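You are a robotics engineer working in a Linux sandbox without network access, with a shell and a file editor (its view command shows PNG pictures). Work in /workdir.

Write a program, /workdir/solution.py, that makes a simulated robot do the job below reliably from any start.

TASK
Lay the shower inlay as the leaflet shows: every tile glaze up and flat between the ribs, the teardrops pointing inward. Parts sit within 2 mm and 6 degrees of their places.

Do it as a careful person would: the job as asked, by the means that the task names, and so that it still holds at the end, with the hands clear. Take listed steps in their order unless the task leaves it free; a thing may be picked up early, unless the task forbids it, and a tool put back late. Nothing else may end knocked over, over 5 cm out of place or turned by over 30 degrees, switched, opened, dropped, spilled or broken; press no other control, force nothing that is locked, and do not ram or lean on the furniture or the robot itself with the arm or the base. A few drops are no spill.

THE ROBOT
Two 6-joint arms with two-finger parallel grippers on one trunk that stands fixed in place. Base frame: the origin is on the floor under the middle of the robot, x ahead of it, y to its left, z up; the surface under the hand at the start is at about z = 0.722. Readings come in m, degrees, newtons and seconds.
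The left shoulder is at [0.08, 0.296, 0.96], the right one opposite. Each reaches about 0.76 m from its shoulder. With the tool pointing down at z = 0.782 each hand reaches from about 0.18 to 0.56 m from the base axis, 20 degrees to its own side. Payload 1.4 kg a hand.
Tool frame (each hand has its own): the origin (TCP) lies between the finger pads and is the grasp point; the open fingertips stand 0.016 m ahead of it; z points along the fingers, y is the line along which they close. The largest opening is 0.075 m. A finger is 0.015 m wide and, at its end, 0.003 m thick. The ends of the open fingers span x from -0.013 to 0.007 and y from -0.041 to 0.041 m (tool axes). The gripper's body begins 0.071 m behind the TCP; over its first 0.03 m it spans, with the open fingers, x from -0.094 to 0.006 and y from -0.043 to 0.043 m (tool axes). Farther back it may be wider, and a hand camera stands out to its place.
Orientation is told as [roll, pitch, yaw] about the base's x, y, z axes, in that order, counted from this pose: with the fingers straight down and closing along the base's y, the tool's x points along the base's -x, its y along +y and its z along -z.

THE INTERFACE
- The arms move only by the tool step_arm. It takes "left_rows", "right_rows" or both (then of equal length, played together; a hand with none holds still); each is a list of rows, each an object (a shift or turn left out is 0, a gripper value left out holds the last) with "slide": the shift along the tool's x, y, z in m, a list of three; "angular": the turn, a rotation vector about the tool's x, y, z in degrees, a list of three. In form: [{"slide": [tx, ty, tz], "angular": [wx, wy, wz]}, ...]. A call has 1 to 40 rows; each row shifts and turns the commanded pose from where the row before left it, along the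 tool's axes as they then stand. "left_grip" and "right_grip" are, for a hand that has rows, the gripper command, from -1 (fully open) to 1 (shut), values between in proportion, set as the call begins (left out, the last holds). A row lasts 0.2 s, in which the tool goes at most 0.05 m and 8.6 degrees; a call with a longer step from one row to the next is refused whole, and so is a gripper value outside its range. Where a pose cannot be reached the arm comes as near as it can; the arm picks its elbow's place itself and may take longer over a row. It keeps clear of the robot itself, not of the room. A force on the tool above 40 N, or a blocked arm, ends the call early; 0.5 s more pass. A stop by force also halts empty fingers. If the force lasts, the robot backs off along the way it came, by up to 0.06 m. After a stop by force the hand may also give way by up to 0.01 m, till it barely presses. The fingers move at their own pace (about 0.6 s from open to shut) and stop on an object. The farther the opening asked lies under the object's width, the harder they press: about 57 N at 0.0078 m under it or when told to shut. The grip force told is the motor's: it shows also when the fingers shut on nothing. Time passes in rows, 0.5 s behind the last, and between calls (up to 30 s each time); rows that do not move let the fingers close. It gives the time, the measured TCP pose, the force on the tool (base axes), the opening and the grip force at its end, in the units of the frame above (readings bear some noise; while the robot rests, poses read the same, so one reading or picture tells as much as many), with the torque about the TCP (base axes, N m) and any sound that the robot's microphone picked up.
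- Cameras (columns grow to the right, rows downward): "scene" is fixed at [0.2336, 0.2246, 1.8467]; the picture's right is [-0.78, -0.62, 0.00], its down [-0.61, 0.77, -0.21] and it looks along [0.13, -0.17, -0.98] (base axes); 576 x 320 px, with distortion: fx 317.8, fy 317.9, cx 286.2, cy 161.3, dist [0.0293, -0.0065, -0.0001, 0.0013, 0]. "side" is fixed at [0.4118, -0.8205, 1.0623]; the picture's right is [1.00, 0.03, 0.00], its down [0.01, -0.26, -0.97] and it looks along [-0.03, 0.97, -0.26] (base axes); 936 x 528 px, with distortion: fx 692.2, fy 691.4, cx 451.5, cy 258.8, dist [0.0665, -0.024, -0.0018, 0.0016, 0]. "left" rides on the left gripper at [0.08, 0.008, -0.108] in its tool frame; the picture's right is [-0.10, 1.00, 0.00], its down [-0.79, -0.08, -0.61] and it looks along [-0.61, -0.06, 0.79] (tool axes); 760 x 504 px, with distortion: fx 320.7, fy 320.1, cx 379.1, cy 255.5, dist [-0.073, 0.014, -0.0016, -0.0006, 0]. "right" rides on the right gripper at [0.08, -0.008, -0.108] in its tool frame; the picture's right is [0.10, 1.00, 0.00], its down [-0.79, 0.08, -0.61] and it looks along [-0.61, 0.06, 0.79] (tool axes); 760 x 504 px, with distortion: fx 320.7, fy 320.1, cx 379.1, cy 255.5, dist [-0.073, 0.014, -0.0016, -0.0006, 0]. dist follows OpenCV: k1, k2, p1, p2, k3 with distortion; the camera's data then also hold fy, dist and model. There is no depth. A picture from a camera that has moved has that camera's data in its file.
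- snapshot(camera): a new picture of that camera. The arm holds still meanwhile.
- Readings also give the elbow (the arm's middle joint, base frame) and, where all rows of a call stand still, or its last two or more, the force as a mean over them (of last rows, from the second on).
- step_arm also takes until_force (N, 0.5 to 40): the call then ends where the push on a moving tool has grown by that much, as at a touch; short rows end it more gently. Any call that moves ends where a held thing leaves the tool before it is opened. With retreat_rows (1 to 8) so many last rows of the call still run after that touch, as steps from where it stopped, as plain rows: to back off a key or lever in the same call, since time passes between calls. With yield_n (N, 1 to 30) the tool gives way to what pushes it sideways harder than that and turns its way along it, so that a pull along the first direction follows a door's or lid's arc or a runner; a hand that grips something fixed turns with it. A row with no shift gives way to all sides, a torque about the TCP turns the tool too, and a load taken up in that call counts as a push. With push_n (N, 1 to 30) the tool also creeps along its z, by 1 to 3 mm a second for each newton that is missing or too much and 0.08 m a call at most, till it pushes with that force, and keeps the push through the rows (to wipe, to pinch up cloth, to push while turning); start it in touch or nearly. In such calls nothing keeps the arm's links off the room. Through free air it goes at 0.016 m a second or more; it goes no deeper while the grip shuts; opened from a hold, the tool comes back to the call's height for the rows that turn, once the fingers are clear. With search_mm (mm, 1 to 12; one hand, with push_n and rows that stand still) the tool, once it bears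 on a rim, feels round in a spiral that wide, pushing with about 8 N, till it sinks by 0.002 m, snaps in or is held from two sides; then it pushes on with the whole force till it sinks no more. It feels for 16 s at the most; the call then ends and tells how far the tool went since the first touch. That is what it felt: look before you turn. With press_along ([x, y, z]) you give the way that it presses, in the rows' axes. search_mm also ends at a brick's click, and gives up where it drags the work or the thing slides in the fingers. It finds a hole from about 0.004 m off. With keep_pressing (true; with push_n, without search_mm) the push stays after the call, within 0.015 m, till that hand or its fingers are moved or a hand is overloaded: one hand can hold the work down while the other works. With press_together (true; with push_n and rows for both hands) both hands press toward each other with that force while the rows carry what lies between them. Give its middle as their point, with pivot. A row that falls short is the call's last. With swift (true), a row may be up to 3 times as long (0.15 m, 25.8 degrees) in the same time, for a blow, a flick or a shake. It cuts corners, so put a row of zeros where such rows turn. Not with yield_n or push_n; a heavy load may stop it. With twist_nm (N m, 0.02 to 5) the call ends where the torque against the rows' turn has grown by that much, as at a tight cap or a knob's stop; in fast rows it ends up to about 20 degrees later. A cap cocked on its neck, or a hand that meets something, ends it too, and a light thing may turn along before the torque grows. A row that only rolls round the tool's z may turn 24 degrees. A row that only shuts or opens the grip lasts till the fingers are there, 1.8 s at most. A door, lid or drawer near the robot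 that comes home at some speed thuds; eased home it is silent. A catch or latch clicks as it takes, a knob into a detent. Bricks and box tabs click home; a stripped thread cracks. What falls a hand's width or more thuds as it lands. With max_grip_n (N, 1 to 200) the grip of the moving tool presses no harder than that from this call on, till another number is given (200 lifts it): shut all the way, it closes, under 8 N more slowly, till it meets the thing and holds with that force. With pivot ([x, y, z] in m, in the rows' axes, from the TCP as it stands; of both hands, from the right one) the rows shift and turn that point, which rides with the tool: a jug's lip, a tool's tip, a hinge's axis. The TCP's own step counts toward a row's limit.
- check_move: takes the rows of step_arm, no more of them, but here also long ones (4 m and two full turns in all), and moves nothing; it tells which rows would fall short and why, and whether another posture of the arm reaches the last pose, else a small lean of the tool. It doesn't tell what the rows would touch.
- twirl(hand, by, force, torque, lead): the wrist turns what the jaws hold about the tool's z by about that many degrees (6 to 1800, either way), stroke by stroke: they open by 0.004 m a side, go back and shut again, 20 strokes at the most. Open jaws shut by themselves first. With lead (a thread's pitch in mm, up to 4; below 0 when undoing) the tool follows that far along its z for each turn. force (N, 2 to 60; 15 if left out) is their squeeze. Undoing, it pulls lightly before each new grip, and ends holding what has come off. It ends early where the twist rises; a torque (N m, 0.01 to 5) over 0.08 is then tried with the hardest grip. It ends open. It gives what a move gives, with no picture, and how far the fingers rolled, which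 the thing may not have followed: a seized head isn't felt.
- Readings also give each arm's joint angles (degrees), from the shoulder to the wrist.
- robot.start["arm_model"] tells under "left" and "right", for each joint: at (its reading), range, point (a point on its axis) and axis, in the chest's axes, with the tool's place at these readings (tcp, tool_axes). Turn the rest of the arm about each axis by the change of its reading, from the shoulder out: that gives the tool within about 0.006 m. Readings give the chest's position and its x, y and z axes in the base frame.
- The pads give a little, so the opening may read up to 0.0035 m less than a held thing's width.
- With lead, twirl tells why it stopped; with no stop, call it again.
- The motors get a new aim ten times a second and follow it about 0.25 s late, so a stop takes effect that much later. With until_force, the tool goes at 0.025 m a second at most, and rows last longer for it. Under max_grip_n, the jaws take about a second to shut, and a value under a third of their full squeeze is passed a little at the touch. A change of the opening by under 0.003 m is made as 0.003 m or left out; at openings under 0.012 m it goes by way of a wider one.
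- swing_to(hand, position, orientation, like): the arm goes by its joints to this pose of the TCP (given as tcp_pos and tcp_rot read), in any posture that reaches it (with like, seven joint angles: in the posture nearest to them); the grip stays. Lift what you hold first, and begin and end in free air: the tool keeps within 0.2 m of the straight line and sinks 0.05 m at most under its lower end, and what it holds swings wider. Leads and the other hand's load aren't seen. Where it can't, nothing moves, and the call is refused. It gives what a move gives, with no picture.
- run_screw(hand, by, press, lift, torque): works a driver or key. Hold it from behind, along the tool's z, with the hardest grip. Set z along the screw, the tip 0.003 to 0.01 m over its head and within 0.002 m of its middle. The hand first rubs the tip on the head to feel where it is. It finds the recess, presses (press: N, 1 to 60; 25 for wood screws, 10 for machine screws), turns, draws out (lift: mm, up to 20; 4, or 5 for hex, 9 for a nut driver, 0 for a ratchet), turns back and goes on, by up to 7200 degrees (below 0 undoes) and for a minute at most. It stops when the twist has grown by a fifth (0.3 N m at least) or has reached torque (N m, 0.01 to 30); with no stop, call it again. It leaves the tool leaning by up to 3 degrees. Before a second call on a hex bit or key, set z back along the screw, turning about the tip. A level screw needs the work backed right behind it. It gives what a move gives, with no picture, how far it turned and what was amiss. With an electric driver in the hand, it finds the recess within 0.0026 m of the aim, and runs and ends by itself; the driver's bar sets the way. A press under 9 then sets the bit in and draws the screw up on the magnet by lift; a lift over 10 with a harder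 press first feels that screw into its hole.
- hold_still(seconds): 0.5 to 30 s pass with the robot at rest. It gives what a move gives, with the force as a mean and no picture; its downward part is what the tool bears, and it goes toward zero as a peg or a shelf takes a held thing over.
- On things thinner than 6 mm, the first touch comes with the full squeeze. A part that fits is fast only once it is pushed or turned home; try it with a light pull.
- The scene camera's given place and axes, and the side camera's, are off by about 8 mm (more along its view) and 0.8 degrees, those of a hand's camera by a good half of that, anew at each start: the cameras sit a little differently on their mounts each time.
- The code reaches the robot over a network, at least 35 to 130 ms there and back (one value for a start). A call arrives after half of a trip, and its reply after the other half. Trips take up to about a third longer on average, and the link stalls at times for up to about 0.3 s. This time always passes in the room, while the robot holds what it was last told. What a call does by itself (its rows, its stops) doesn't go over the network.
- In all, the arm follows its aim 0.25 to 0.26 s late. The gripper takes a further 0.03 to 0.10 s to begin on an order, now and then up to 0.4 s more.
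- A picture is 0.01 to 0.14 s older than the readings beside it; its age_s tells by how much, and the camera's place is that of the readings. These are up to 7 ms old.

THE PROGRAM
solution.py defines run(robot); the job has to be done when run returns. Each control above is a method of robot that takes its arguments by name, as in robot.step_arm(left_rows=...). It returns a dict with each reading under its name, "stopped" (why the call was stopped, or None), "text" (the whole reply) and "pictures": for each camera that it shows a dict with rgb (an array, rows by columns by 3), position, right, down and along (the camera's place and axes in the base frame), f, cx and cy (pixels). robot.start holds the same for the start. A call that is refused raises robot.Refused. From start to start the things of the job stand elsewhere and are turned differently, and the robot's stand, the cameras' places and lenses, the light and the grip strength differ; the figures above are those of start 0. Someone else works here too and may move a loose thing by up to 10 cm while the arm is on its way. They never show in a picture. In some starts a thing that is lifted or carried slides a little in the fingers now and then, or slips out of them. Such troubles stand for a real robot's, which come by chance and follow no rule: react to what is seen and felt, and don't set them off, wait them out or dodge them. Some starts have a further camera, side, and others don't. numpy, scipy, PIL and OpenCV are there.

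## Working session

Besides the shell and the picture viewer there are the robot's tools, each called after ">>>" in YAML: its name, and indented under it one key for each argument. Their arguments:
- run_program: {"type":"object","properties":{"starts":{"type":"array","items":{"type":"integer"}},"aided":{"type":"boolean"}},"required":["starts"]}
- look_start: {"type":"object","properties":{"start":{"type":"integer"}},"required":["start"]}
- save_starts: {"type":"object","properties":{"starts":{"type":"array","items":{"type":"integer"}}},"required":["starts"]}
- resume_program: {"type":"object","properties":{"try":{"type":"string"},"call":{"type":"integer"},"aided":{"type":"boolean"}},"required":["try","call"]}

Start 0 reads:
t: 0.0
left_tcp_pos: [0.3071, 0.2486, 0.9749]
left_tcp_rot: [0.1, 0.1, -0.2]
left_force: [-1.3, 0.5, 0.0]
left_torque: [-0.01, -0.02, 0.0]
left_gripper_width: 0.075
left_finger_force: 0.0
left_joint angles: [10.1, 5.2, 0.0, 100.3, 74.6, 90.1, 10.0]
left_elbow: [0.1031, 0.2921, 1.2232]
right_tcp_pos: [0.3283, -0.0639, 0.9392]
right_tcp_rot: [0.0, -0.2, 0.1]
right_force: [-0.3, 0.3, 0.3]
right_torque: [0.02, 0.0, 0.01]
right_gripper_width: 0.075
right_finger_force: 0.1
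right_joint angles: [37.2, 26.9, 0.0, 80.5, 72.5, 90.2, 37.0]
right_elbow: [0.1708, -0.2161, 1.195]
chest position: [-0.0002, -0.0, 0.96]
chest axes: [[1.0, 0.0, 0.0], [0.0, 1.0, 0.0], [0.0, 0.0, 1.0]]
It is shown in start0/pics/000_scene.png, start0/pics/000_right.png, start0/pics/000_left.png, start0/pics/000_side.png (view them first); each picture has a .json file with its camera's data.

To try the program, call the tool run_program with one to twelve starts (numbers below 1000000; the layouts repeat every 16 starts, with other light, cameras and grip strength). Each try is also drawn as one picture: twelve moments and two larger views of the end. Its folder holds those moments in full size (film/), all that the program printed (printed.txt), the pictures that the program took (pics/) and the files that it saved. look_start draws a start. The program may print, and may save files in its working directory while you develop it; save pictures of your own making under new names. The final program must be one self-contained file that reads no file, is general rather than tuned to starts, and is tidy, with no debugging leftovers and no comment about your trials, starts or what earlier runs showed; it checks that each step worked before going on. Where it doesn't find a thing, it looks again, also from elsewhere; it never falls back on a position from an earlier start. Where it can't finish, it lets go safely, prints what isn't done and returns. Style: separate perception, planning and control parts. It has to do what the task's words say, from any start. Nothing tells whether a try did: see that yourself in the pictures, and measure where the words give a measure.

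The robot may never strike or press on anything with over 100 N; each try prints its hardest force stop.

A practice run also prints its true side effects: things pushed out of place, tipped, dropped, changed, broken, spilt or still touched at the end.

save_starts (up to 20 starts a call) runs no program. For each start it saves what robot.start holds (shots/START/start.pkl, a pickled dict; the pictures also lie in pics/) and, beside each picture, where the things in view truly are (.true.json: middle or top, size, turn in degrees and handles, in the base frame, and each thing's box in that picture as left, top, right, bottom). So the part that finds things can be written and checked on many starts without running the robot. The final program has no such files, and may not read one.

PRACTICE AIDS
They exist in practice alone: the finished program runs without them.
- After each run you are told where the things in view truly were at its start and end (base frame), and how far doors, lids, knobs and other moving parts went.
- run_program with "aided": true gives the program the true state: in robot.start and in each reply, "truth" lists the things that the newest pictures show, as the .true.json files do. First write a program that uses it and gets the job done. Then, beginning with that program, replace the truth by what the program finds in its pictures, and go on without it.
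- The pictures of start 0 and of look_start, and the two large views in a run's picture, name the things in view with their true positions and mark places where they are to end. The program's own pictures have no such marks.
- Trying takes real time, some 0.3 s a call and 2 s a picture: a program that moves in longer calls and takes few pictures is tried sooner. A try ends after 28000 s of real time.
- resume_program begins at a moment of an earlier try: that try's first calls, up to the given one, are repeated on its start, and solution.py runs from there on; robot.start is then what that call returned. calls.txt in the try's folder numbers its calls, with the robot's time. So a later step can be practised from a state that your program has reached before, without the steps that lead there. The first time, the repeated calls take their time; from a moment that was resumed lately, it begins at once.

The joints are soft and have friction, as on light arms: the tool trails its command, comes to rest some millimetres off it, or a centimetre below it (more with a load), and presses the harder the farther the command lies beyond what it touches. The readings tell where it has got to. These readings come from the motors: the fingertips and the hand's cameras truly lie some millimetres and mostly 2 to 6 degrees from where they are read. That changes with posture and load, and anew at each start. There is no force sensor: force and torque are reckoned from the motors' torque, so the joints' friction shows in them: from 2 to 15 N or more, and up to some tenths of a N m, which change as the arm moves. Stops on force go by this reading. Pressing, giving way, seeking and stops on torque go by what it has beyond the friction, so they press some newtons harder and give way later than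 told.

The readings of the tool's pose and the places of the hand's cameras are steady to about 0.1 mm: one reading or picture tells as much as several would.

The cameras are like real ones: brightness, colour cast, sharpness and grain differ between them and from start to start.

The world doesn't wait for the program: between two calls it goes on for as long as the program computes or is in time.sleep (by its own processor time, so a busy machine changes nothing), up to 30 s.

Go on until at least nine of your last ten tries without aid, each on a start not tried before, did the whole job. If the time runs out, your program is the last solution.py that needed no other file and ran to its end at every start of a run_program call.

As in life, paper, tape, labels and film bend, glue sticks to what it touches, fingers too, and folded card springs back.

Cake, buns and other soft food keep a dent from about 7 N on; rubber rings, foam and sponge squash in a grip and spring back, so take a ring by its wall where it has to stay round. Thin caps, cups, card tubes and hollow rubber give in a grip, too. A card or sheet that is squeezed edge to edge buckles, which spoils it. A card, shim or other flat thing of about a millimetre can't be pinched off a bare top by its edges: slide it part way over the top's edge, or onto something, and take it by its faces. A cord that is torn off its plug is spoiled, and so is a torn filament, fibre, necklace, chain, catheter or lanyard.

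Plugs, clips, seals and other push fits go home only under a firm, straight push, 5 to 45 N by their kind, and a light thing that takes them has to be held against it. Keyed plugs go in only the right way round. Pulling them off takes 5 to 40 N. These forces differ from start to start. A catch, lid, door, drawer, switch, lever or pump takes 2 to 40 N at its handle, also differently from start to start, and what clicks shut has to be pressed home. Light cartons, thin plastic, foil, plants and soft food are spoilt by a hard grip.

```bash
cd /workdir; ls -laR . | head -50; cat start0/pics/*.json; nproc; python3 -V; pip list 2>/dev/null
```

```text
.:
total 16
drwxr-xr-x  4 agent agent 4096 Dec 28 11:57 .
drwxr-xr-x 22 root  root  4096 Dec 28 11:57 ..
drwxr-xr-x  2 agent agent 4096 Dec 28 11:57 pics
drwxr-xr-x  3 agent agent 4096 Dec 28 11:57 start0

./pics:
total 8
drwxr-xr-x 2 agent agent 4096 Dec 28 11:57 .
drwxr-xr-x 4 agent agent 4096 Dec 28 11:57 ..

./start0:
total 12
drwxr-xr-x 3 agent agent 4096 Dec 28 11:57 .
drwxr-xr-x 4 agent agent 4096 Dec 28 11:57 ..
drwxr-xr-x 2 agent agent 4096 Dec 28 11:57 pics

./start0/pics:
total 2064
drwxr-xr-x 2 agent agent   4096 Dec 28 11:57 .
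drwxr-xr-x 3 agent agent   4096 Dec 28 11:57 ..
-rw-r--r-- 1 agent agent    268 Jan  1  1970 000_left.json
-rw-r--r-- 1 agent agent 567526 Jan  1  1970 000_left.png
-rw-r--r-- 1 agent agent    271 Jan  1  1970 000_right.json
-rw-r--r-- 1 agent agent 462319 Jan  1  1970 000_right.png
-rw-r--r-- 1 agent agent    278 Jan  1  1970 000_scene.json
-rw-r--r-- 1 agent agent 294230 Jan  1  1970 000_scene.png
-rw-r--r-- 1 agent agent    275 Jan  1  1970 000_side.json
-rw-r--r-- 1 agent agent 759599 Jan  1  1970 000_side.png
{"position": [0.2271, 0.257, 1.0822], "right": [0.1, 0.995, 0.003], "down": [0.7878, -0.081, 0.6105], "along": [0.6077, -0.0587, -0.792], "f": 320.7, "cx": 379.1, "cy": 255.5, "fy": 320.1, "dist": [-0.073, 0.014, -0.0016, -0.0006, 0], "model": "radial", "age_s": 0.05}{"position": [0.2478, -0.0717, 1.0461], "right": [-0.1, 0.995, -0.0], "down": [0.7848, 0.0789, 0.6148], "along": [0.6117, 0.0615, -0.7887], "f": 320.7, "cx": 379.1, "cy": 255.5, "fy": 320.1, "dist": [-0.073, 0.014, -0.0016, -0.0006, 0], "model": "radial", "age_s": 0.043}{"position": [0.2336, 0.2246, 1.8467], "right": [-0.7843, -0.6204, 0.0], "down": [-0.6064, 0.7665, -0.2116], "along": [0.1313, -0.1659, -0.9774], "f": 317.8, "cx": 286.2, "cy": 161.3, "fy": 317.9, "dist": [0.0293, -0.0065, -0.0001, 0.0013, 0], "model": "radial", "age_s": 0.078}{"position": [0.4118, -0.8205, 1.0623], "right": [0.9996, 0.0268, 0.0], "down": [0.0069, -0.2583, -0.966], "along": [-0.0259, 0.9657, -0.2584], "f": 692.2, "cx": 451.5, "cy": 258.8, "fy": 691.4, "dist": [0.0665, -0.024, -0.0018, 0.0016, 0], "model": "radial", "age_s": 0.055}2
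Python 3.13.15
```

View /workdir/start0/pics/000_scene.png

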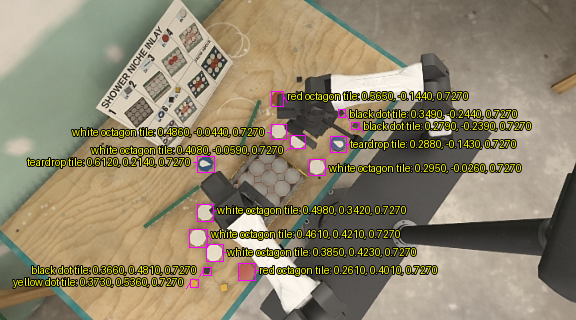

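View /workdir/start0/pics/000_right.png

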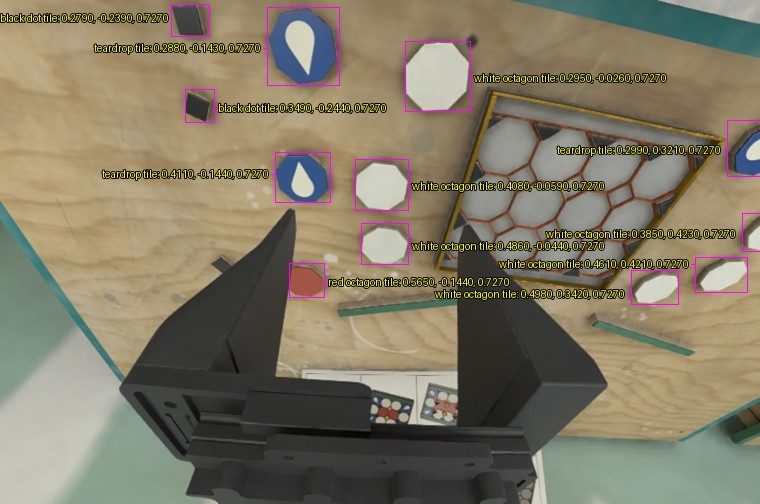

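View /workdir/start0/pics/000_left.png

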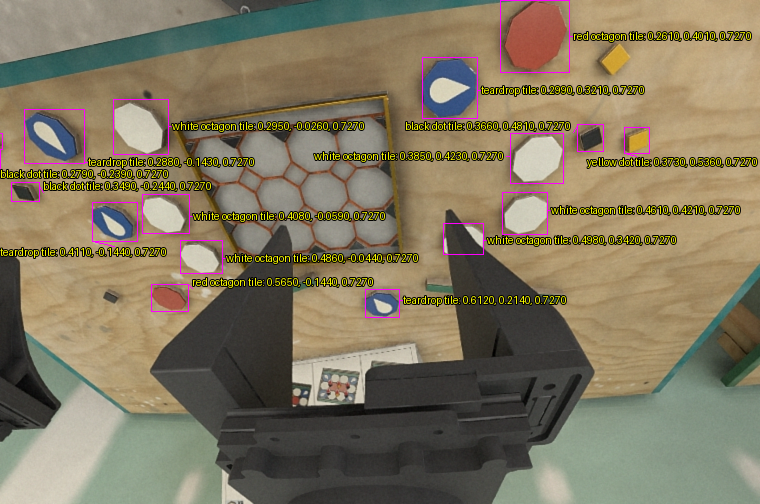

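View /workdir/start0/pics/000_side.png

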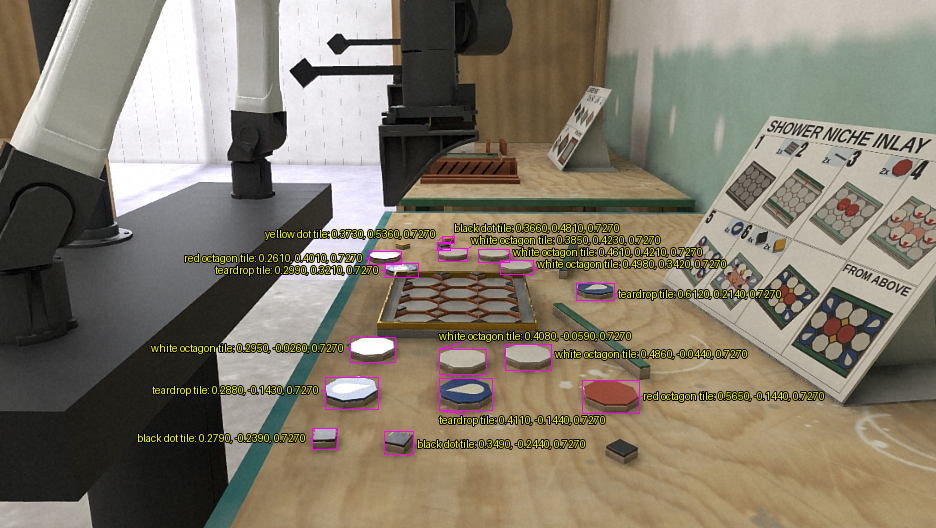

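>>> save_starts:
  starts: [0,1,2,3,4,5,6,7,8,9,10,11,12,13,14,15]

```text
shots/0: start.pkl, pics/000_scene.true.json, pics/000_right.true.json, pics/000_left.true.json, pics/000_side.true.json
shots/1: start.pkl, pics/000_scene.true.json, pics/000_right.true.json, pics/000_left.true.json, pics/000_side.true.json
shots/2: start.pkl, pics/000_scene.true.json, pics/000_right.true.json, pics/000_left.true.json, pics/000_side.true.json
shots/3: start.pkl, pics/000_scene.true.json, pics/000_right.true.json, pics/000_left.true.json, pics/000_side.true.json
shots/4: start.pkl, pics/000_scene.true.json, pics/000_right.true.json, pics/000_left.true.json, pics/000_side.true.json
shots/5: start.pkl, pics/000_scene.true.json, pics/000_right.true.json, pics/000_left.true.json, pics/000_side.true.json
shots/6: start.pkl, pics/000_scene.true.json, pics/000_right.true.json, pics/000_left.true.json, pics/000_side.true.json
shots/7: start.pkl, pics/000_scene.true.json, pics/000_right.true.json, pics/000_left.true.json, pics/000_side.true.json
shots/8: start.pkl, pics/000_scene.true.json, pics/000_right.true.json, pics/000_left.true.json, pics/000_side.true.json
shots/9: start.pkl, pics/000_scene.true.json, pics/000_right.true.json, pics/000_left.true.json, pics/000_side.true.json
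shots/10: start.pkl, pics/000_scene.true.json, pics/000_right.true.json, pics/000_left.true.json, pics/000_side.true.json
shots/11: start.pkl, pics/000_scene.true.json, pics/000_right.true.json, pics/000_left.true.json, pics/000_side.true.json
shots/12: start.pkl, pics/000_scene.true.json, pics/000_right.true.json, pics/000_left.true.json, pics/000_side.true.json
shots/13: start.pkl, pics/000_scene.true.json, pics/000_right.true.json, pics/000_left.true.json, pics/000_side.true.json
shots/14: start.pkl, pics/000_scene.true.json, pics/000_right.true.json, pics/000_left.true.json, pics/000_side.true.json
shots/15: start.pkl, pics/000_scene.true.json, pics/000_right.true.json, pics/000_left.true.json, pics/000_side.true.json
```

>>> look_start:
  start: 1

```text
t: 0.0
left_tcp_pos: [0.304, 0.1373, 0.9965]
left_tcp_rot: [0.3, 0.2, -0.2]
left_force: [-0.2, -0.1, 0.6]
left_torque: [-0.01, 0.0, -0.04]
left_gripper_width: 0.0751
left_finger_force: 0.0
left_joint angles: [29.6, 13.4, 0.0, 85.9, 81.1, 90.2, 29.4]
left_elbow: [0.1302, 0.26, 1.2172]
right_tcp_pos: [0.298, -0.1501, 1.0157]
right_tcp_rot: [0.3, 0.0, 0.1]
right_force: [0.7, -0.1, -0.7]
right_torque: [0.01, -0.02, 0.0]
right_gripper_width: 0.0751
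right_finger_force: 0.0
right_joint angles: [27.9, 10.8, 0.0, 84.7, 84.4, 89.7, 27.7]
right_elbow: [0.1209, -0.2679, 1.2189]
chest position: [0.0, -0.0002, 0.9599]
chest axes: [[1.0, 0.0, 0.0], [0.0, 1.0, 0.0], [0.0, 0.0, 1.0]]
pictures: runs/002_start1/pics/000_scene.png, runs/002_start1/pics/000_right.png, runs/002_start1/pics/000_left.png, runs/002_start1/pics/000_side.png
```

```bash
cd /workdir; ls -la shots/0 shots/0/pics; cat shots/0/pics/000_scene.true.json; echo; cat shots/0/pics/000_side.true.json; python3 -c "
import pickle
d=pickle.load(open('shots/0/start.pkl','rb'))
for k,v in d.items():
    if k=='pictures':
        for c,p in v.items(): print(c,{a:(b if a!='rgb' else b.shape) for a,b in p.items()})
    else: print(k,v)
"; python3 -c "import cv2,scipy,numpy;print(cv2.__version__,scipy.__version__,numpy.__version__)"
```

```text
shots/0:
total 4252
drwxr-xr-x  3 agent agent    4096 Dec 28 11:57 .
drwxr-xr-x 18 agent agent    4096 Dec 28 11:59 ..
drwxr-xr-x  2 agent agent    4096 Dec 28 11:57 pics
-rw-r--r--  1 agent agent 4339253 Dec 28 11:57 start.pkl

shots/0/pics:
total 2068
drwxr-xr-x 2 agent agent   4096 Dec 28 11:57 .
drwxr-xr-x 3 agent agent   4096 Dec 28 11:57 ..
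-rw-r--r-- 1 agent agent    268 Jan  1  1970 000_left.json
-rw-r--r-- 1 agent agent 569076 Jan  1  1970 000_left.png
-rw-r--r-- 1 agent agent   2850 Jan  1  1970 000_left.true.json
-rw-r--r-- 1 agent agent    271 Jan  1  1970 000_right.json
-rw-r--r-- 1 agent agent 462015 Jan  1  1970 000_right.png
-rw-r--r-- 1 agent agent   2738 Jan  1  1970 000_right.true.json
-rw-r--r-- 1 agent agent    278 Jan  1  1970 000_scene.json
-rw-r--r-- 1 agent agent 277493 Jan  1  1970 000_scene.png
-rw-r--r-- 1 agent agent   2803 Jan  1  1970 000_scene.true.json
-rw-r--r-- 1 agent agent    275 Jan  1  1970 000_side.json
-rw-r--r-- 1 agent agent 765016 Jan  1  1970 000_side.png
-rw-r--r-- 1 agent agent   2862 Jan  1  1970 000_side.true.json
{"time_s": 0.0, "things": [{"name": "teardrop tile", "centre": [0.288, -0.143, 0.727], "size": [0.054, 0.054, 0.01], "yaw": 15.0, "tilt": 0, "foot_top_z": [0.722, 0.732], "box": [330, 136, 346, 152]}, {"name": "white octagon tile", "centre": [0.486, -0.044, 0.727], "size": [0.054, 0.054, 0.01], "yaw": -91.0, "tilt": 0, "foot_top_z": [0.722, 0.732], "box": [271, 124, 286, 139]}, {"name": "white octagon tile", "centre": [0.385, 0.423, 0.727], "size": [0.054, 0.054, 0.01], "yaw": -92.0, "tilt": 0, "foot_top_z": [0.722, 0.732], "box": [206, 244, 223, 261]}, {"name": "teardrop tile", "centre": [0.299, 0.321, 0.727], "size": [0.054, 0.054, 0.01], "yaw": 90.0, "tilt": 0, "foot_top_z": [0.722, 0.732]}, {"name": "white octagon tile", "centre": [0.295, -0.026, 0.727], "size": [0.054, 0.054, 0.01], "yaw": -79.0, "tilt": 0, "foot_top_z": [0.722, 0.732], "box": [309, 159, 325, 175]}, {"name": "red octagon tile", "centre": [0.565, -0.144, 0.727], "size": [0.054, 0.054, 0.01], "yaw": -90.0, "tilt": 0, "foot_top_z": [0.722, 0.732], "box": [271, 91, 283, 106]}, {"name": "red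 octagon tile", "centre": [0.261, 0.401, 0.727], "size": [0.054, 0.054, 0.01], "yaw": -104.0, "tilt": 0, "foot_top_z": [0.722, 0.732], "box": [238, 263, 255, 280]}, {"name": "white octagon tile", "centre": [0.408, -0.059, 0.727], "size": [0.054, 0.054, 0.01], "yaw": -89.0, "tilt": 0, "foot_top_z": [0.722, 0.732], "box": [290, 135, 305, 148]}, {"name": "teardrop tile", "centre": [0.612, 0.214, 0.727], "size": [0.054, 0.054, 0.01], "yaw": -149.0, "tilt": 0, "foot_top_z": [0.722, 0.732], "box": [197, 156, 214, 172]}, {"name": "white octagon tile", "centre": [0.498, 0.342, 0.727], "size": [0.054, 0.054, 0.01], "yaw": -88.0, "tilt": 0, "foot_top_z": [0.722, 0.732], "box": [197, 204, 213, 221]}, {"name": "white octagon tile", "centre": [0.461, 0.421, 0.727], "size": [0.054, 0.054, 0.01], "yaw": -79.0, "tilt": 0, "foot_top_z": [0.722, 0.732], "box": [189, 229, 207, 247]}, {"name": "teardrop tile", "centre": [0.411, -0.144, 0.727], "size": [0.054, 0.054, 0.01], "yaw": -172.0, "tilt": 0, "foot_top_z": [0.722, 0.732]}, {"name": "black dot tile", "centre": [0.349, -0.244, 0.727], "size": [0.021, 0.021, 0.01], "yaw": -110.0, "tilt": 0, "foot_top_z": [0.722, 0.732], "box": [338, 109, 345, 117]}, {"name": "yellow dot tile", "centre": [0.373, 0.536, 0.727], "size": [0.021, 0.021, 0.01], "yaw": -71.0, "tilt": 0, "foot_top_z": [0.722, 0.732], "box": [190, 279, 198, 287]}, {"name": "black dot tile", "centre": [0.279, -0.239, 0.727], "size": [0.021, 0.021, 0.01], "yaw": -84.0, "tilt": 0, "foot_top_z": [0.722, 0.732], "box": [351, 122, 359, 129]}, {"name": "black dot tile", "centre": [0.366, 0.481, 0.727], "size": [0.021, 0.021, 0.01], "yaw": -65.0, "tilt": 0, "foot_top_z": [0.722, 0.732], "box": [203, 267, 211, 275]}]}
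{"time_s": 0.0, "things": [{"name": "teardrop tile", "centre": [0.288, -0.143, 0.727], "size": [0.054, 0.054, 0.01], "yaw": 15.0, "tilt": 0, "foot_top_z": [0.722, 0.732], "box": [325, 377, 378, 409]}, {"name": "white octagon tile", "centre": [0.486, -0.044, 0.727], "size": [0.054, 0.054, 0.01], "yaw": -91.0, "tilt": 0, "foot_top_z": [0.722, 0.732], "box": [505, 344, 551, 370]}, {"name": "white octagon tile", "centre": [0.385, 0.423, 0.727], "size": [0.054, 0.054, 0.01], "yaw": -92.0, "tilt": 0, "foot_top_z": [0.722, 0.732], "box": [438, 248, 467, 261]}, {"name": "teardrop tile", "centre": [0.299, 0.321, 0.727], "size": [0.054, 0.054, 0.01], "yaw": 90.0, "tilt": 0, "foot_top_z": [0.722, 0.732], "box": [385, 263, 418, 277]}, {"name": "white octagon tile", "centre": [0.295, -0.026, 0.727], "size": [0.054, 0.054, 0.01], "yaw": -79.0, "tilt": 0, "foot_top_z": [0.722, 0.732], "box": [350, 337, 395, 362]}, {"name": "red octagon tile", "centre": [0.565, -0.144, 0.727], "size": [0.054, 0.054, 0.01], "yaw": -90.0, "tilt": 0, "foot_top_z": [0.722, 0.732], "box": [582, 380, 639, 413]}, {"name": "red octagon tile", "centre": [0.261, 0.401, 0.727], "size": [0.054, 0.054, 0.01], "yaw": -104.0, "tilt": 0, "foot_top_z": [0.722, 0.732], "box": [369, 251, 401, 264]}, {"name": "white octagon tile", "centre": [0.408, -0.059, 0.727], "size": [0.054, 0.054, 0.01], "yaw": -89.0, "tilt": 0, "foot_top_z": [0.722, 0.732], "box": [439, 349, 486, 374]}, {"name": "teardrop tile", "centre": [0.612, 0.214, 0.727], "size": [0.054, 0.054, 0.01], "yaw": -149.0, "tilt": 0, "foot_top_z": [0.722, 0.732], "box": [576, 283, 614, 300]}, {"name": "white octagon tile", "centre": [0.498, 0.342, 0.727], "size": [0.054, 0.054, 0.01], "yaw": -88.0, "tilt": 0, "foot_top_z": [0.722, 0.732], "box": [500, 260, 533, 274]},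 {"name": "white octagon tile", "centre": [0.461, 0.421, 0.727], "size": [0.054, 0.054, 0.01], "yaw": -79.0, "tilt": 0, "foot_top_z": [0.722, 0.732], "box": [478, 249, 509, 262]}, {"name": "teardrop tile", "centre": [0.411, -0.144, 0.727], "size": [0.054, 0.054, 0.01], "yaw": -172.0, "tilt": 0, "foot_top_z": [0.722, 0.732], "box": [439, 378, 492, 410]}, {"name": "black dot tile", "centre": [0.349, -0.244, 0.727], "size": [0.021, 0.021, 0.01], "yaw": -110.0, "tilt": 0, "foot_top_z": [0.722, 0.732], "box": [384, 431, 413, 454]}, {"name": "yellow dot tile", "centre": [0.373, 0.536, 0.727], "size": [0.021, 0.021, 0.01], "yaw": -71.0, "tilt": 0, "foot_top_z": [0.722, 0.732], "box": [442, 236, 454, 243]}, {"name": "black dot tile", "centre": [0.279, -0.239, 0.727], "size": [0.021, 0.021, 0.01], "yaw": -84.0, "tilt": 0, "foot_top_z": [0.722, 0.732], "box": [312, 428, 337, 449]}, {"name": "black dot tile", "centre": [0.366, 0.481, 0.727], "size": [0.021, 0.021, 0.01], "yaw": -65.0, "tilt": 0, "foot_top_z": [0.722, 0.732], "box": [437, 242, 450, 250]}]}stopped None
text t: 0.0
left_tcp_pos: [0.3071, 0.2486, 0.9749]
left_tcp_rot: [0.1, 0.1, -0.2]
left_force: [-1.3, 0.5, 0.0]
left_torque: [-0.01, -0.02, 0.0]
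left_gripper_width: 0.075
left_finger_force: 0.0
left_joint angles: [10.1, 5.2, 0.0, 100.3, 74.6, 90.1, 10.0]
left_elbow: [0.1031, 0.2921, 1.2232]
right_tcp_pos: [0.3283, -0.0639, 0.9392]
right_tcp_rot: [0.0, -0.2, 0.1]
right_force: [-0.3, 0.3, 0.3]
right_torque: [0.02, 0.0, 0.01]
right_gripper_width: 0.075
right_finger_force: 0.1
right_joint angles: [37.2, 26.9, 0.0, 80.5, 72.5, 90.2, 37.0]
right_elbow: [0.1708, -0.2161, 1.195]
chest position: [-0.0002, -0.0, 0.96]
chest axes: [[1.0, 0.0, 0.0], [0.0, 1.0, 0.0], [0.0, 0.0, 1.0]]
t 0.0
left_tcp_pos [0.3071, 0.2486, 0.9749]
left_tcp_rot [0.1, 0.1, -0.2]
left_force [-1.3, 0.5, 0.0]
left_torque [-0.01, -0.02, 0.0]
left_gripper_width 0.075
left_finger_force 0.0
left_joint angles [10.1, 5.2, 0.0, 100.3, 74.6, 90.1, 10.0]
left_elbow [0.1031, 0.2921, 1.2232]
right_tcp_pos [0.3283, -0.0639, 0.9392]
right_tcp_rot [0.0, -0.2, 0.1]
right_force [-0.3, 0.3, 0.3]
right_torque [0.02, 0.0, 0.01]
right_gripper_width 0.075
right_finger_force 0.1
right_joint angles [37.2, 26.9, 0.0, 80.5, 72.5, 90.2, 37.0]
right_elbow [0.1708, -0.2161, 1.195]
chest position [-0.0002, -0.0, 0.96]
chest axes [[1.0, 0.0, 0.0], [0.0, 1.0, 0.0], [0.0, 0.0, 1.0]]
scene {'position': array([0.2336, 0.2246, 1.8467]), 'right': array([-0.7843, -0.6204,  0.    ]), 'down': array([-0.6064,  0.7665, -0.2116]), 'along': array([ 0.1313, -0.1659, -0.9774]), 'f': 317.8, 'cx': 286.2, 'cy': 161.3, 'fy': 317.9, 'dist': array([ 0.0293, -0.0065, -0.0001,  0.0013,  0.    ]), 'model': 'radial', 'age_s': 0.078, 'rgb': (320, 576, 3)}
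right {'position': array([ 0.2478, -0.0717,  1.0461]), 'right': array([-0.1  ,  0.995, -0.   ]), 'down': array([0.7848, 0.0789, 0.6148]), 'along': array([ 0.6117,  0.0615, -0.7887]), 'f': 320.7, 'cx': 379.1, 'cy': 255.5, 'fy': 320.1, 'dist': array([-0.073 ,  0.014 , -0.0016, -0.0006,  0.    ]), 'model': 'radial', 'age_s': 0.043, 'rgb': (504, 760, 3)}
left {'position': array([0.2271, 0.257 , 1.0822]), 'right': array([0.1  , 0.995, 0.003]), 'down': array([ 0.7878, -0.081 ,  0.6105]), 'along': array([ 0.6077, -0.0587, -0.792 ]), 'f': 320.7, 'cx': 379.1, 'cy': 255.5, 'fy': 320.1, 'dist': array([-0.073 ,  0.014 , -0.0016, -0.0006,  0.    ]), 'model': 'radial', 'age_s': 0.05, 'rgb': (504, 760, 3)}
side {'position': array([ 0.4118, -0.8205,  1.0623]), 'right': array([0.9996, 0.0268, 0.    ]), 'down': array([ 0.0069, -0.2583, -0.966 ]), 'along': array([-0.0259,  0.9657, -0.2584]), 'f': 692.2, 'cx': 451.5, 'cy': 258.8, 'fy': 691.4, 'dist': array([ 0.0665, -0.024 , -0.0018,  0.0016,  0.    ]), 'model': 'radial', 'age_s': 0.055, 'rgb': (528, 936, 3)}
arm_model {'left': {'at': [10.12, 5.19, 0.0, 100.34, 74.56, 90.11, 9.97], 'range': [[-148.0, 173.0], [-88.0, 118.0], [0.0, 0.0], [2.0, 175.0], [-88.0, 88.0], [2.0, 178.0], [-118.0, 118.0]], 'point': [[0.06, 0.3, -0.0409], [0.0797, 0.2965, 0.0], [0.0797, 0.2965, 0.0], [0.1032, 0.2923, 0.2629], [0.3514, 0.2479, 0.2551], [0.3902, 0.241, 0.1811], [0.3512, 0.2481, 0.1458]], 'axis': [[0.0, 0.0, -1.0], [0.1758, 0.9844, 0.0], [0.0, 0.0, 0.0], [0.1758, 0.9844, 0.0], [0.1758, 0.9844, 0.0], [0.9844, -0.1758, -0.0015], [0.0012, -0.0022, 1.0]], 'slides': [False, False, False, False, False, False, False], 'tcp': [0.3071, 0.2485, 0.0149], 'tool_axes': [[-1.0, 0.0027, 0.0012], [0.0027, 1.0, 0.0022], [-0.0012, 0.0022, -1.0]]}, 'right': {'at': [37.18, 26.89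, 0.0, 80.46, 72.49, 90.15, 37.04], 'range': [[-148.0, 173.0], [-88.0, 118.0], [0.0, 0.0], [2.0, 175.0], [-88.0, 88.0], [2.0, 178.0], [-118.0, 118.0]], 'point': [[0.06, -0.3, -0.0409], [0.0759, -0.2879, 0.0], [0.0759, -0.2879, 0.0], [0.1711, -0.2157, 0.2355], [0.3716, -0.0636, 0.2197], [0.4033, -0.0396, 0.1458], [0.3719, -0.0635, 0.1104]], 'axis': [[0.0, 0.0, 1.0], [-0.6044, 0.7967, 0.0], [0.0, 0.0, 0.0], [-0.6044, 0.7967, 0.0], [-0.6044, 0.7967, 0.0], [-0.7967, -0.6044, -0.0028], [0.0038, -0.0004, -1.0]], 'slides': [False, False, False, False, False, False, False], 'tcp': [0.3284, -0.0637, -0.0208], 'tool_axes': [[-1.0, -0.0026, -0.0038], [-0.0026, 1.0, -0.0004], [0.0038, -0.0004, -1.0]]}}
4.12.0 1.16.1 2.3.5
```

View /workdir/runs/002_start1/pics/000_side.png

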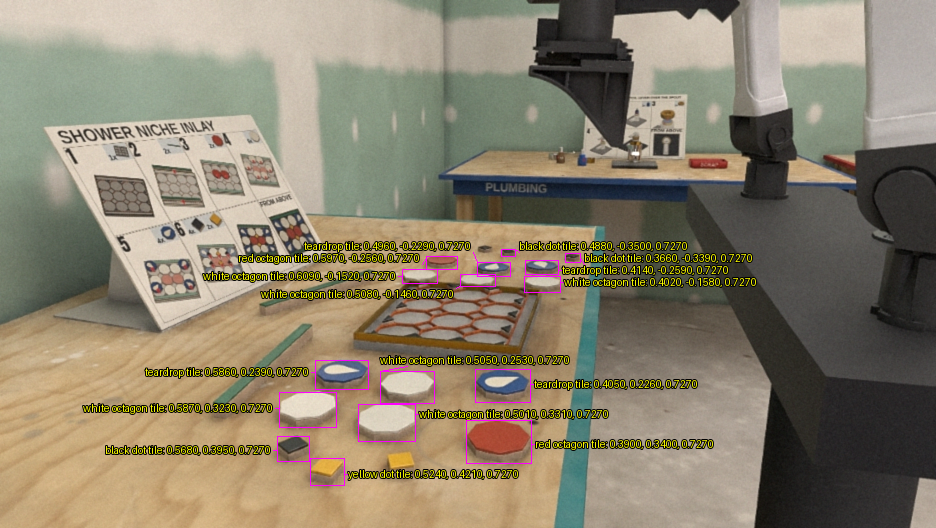

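View /workdir/runs/002_start1/pics/000_scene.png

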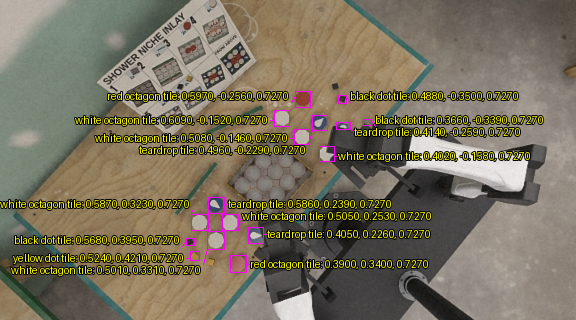

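```bash
cd /workdir; mkdir -p tmp; python3 -c "
import cv2,numpy as np
im=cv2.imread('shots/0/pics/000_side.png')
cv2.imwrite('tmp/a.png',cv2.resize(im[100:420,660:936],None,fx=4,fy=4,interpolation=cv2.INTER_CUBIC))
ims=[cv2.imread(f'shots/{i}/pics/000_scene.png') for i in range(16)]
cv2.imwrite('tmp/b.png',np.vstack([np.hstack(ims[i*3:i*3+3]) for i in range(3)]))
cv2.imwrite('tmp/c.png',np.vstack([np.hstack((ims+ims)[i*3:i*3+3]) for i in range(3,6)]))
"
```

```text
(no output)
```

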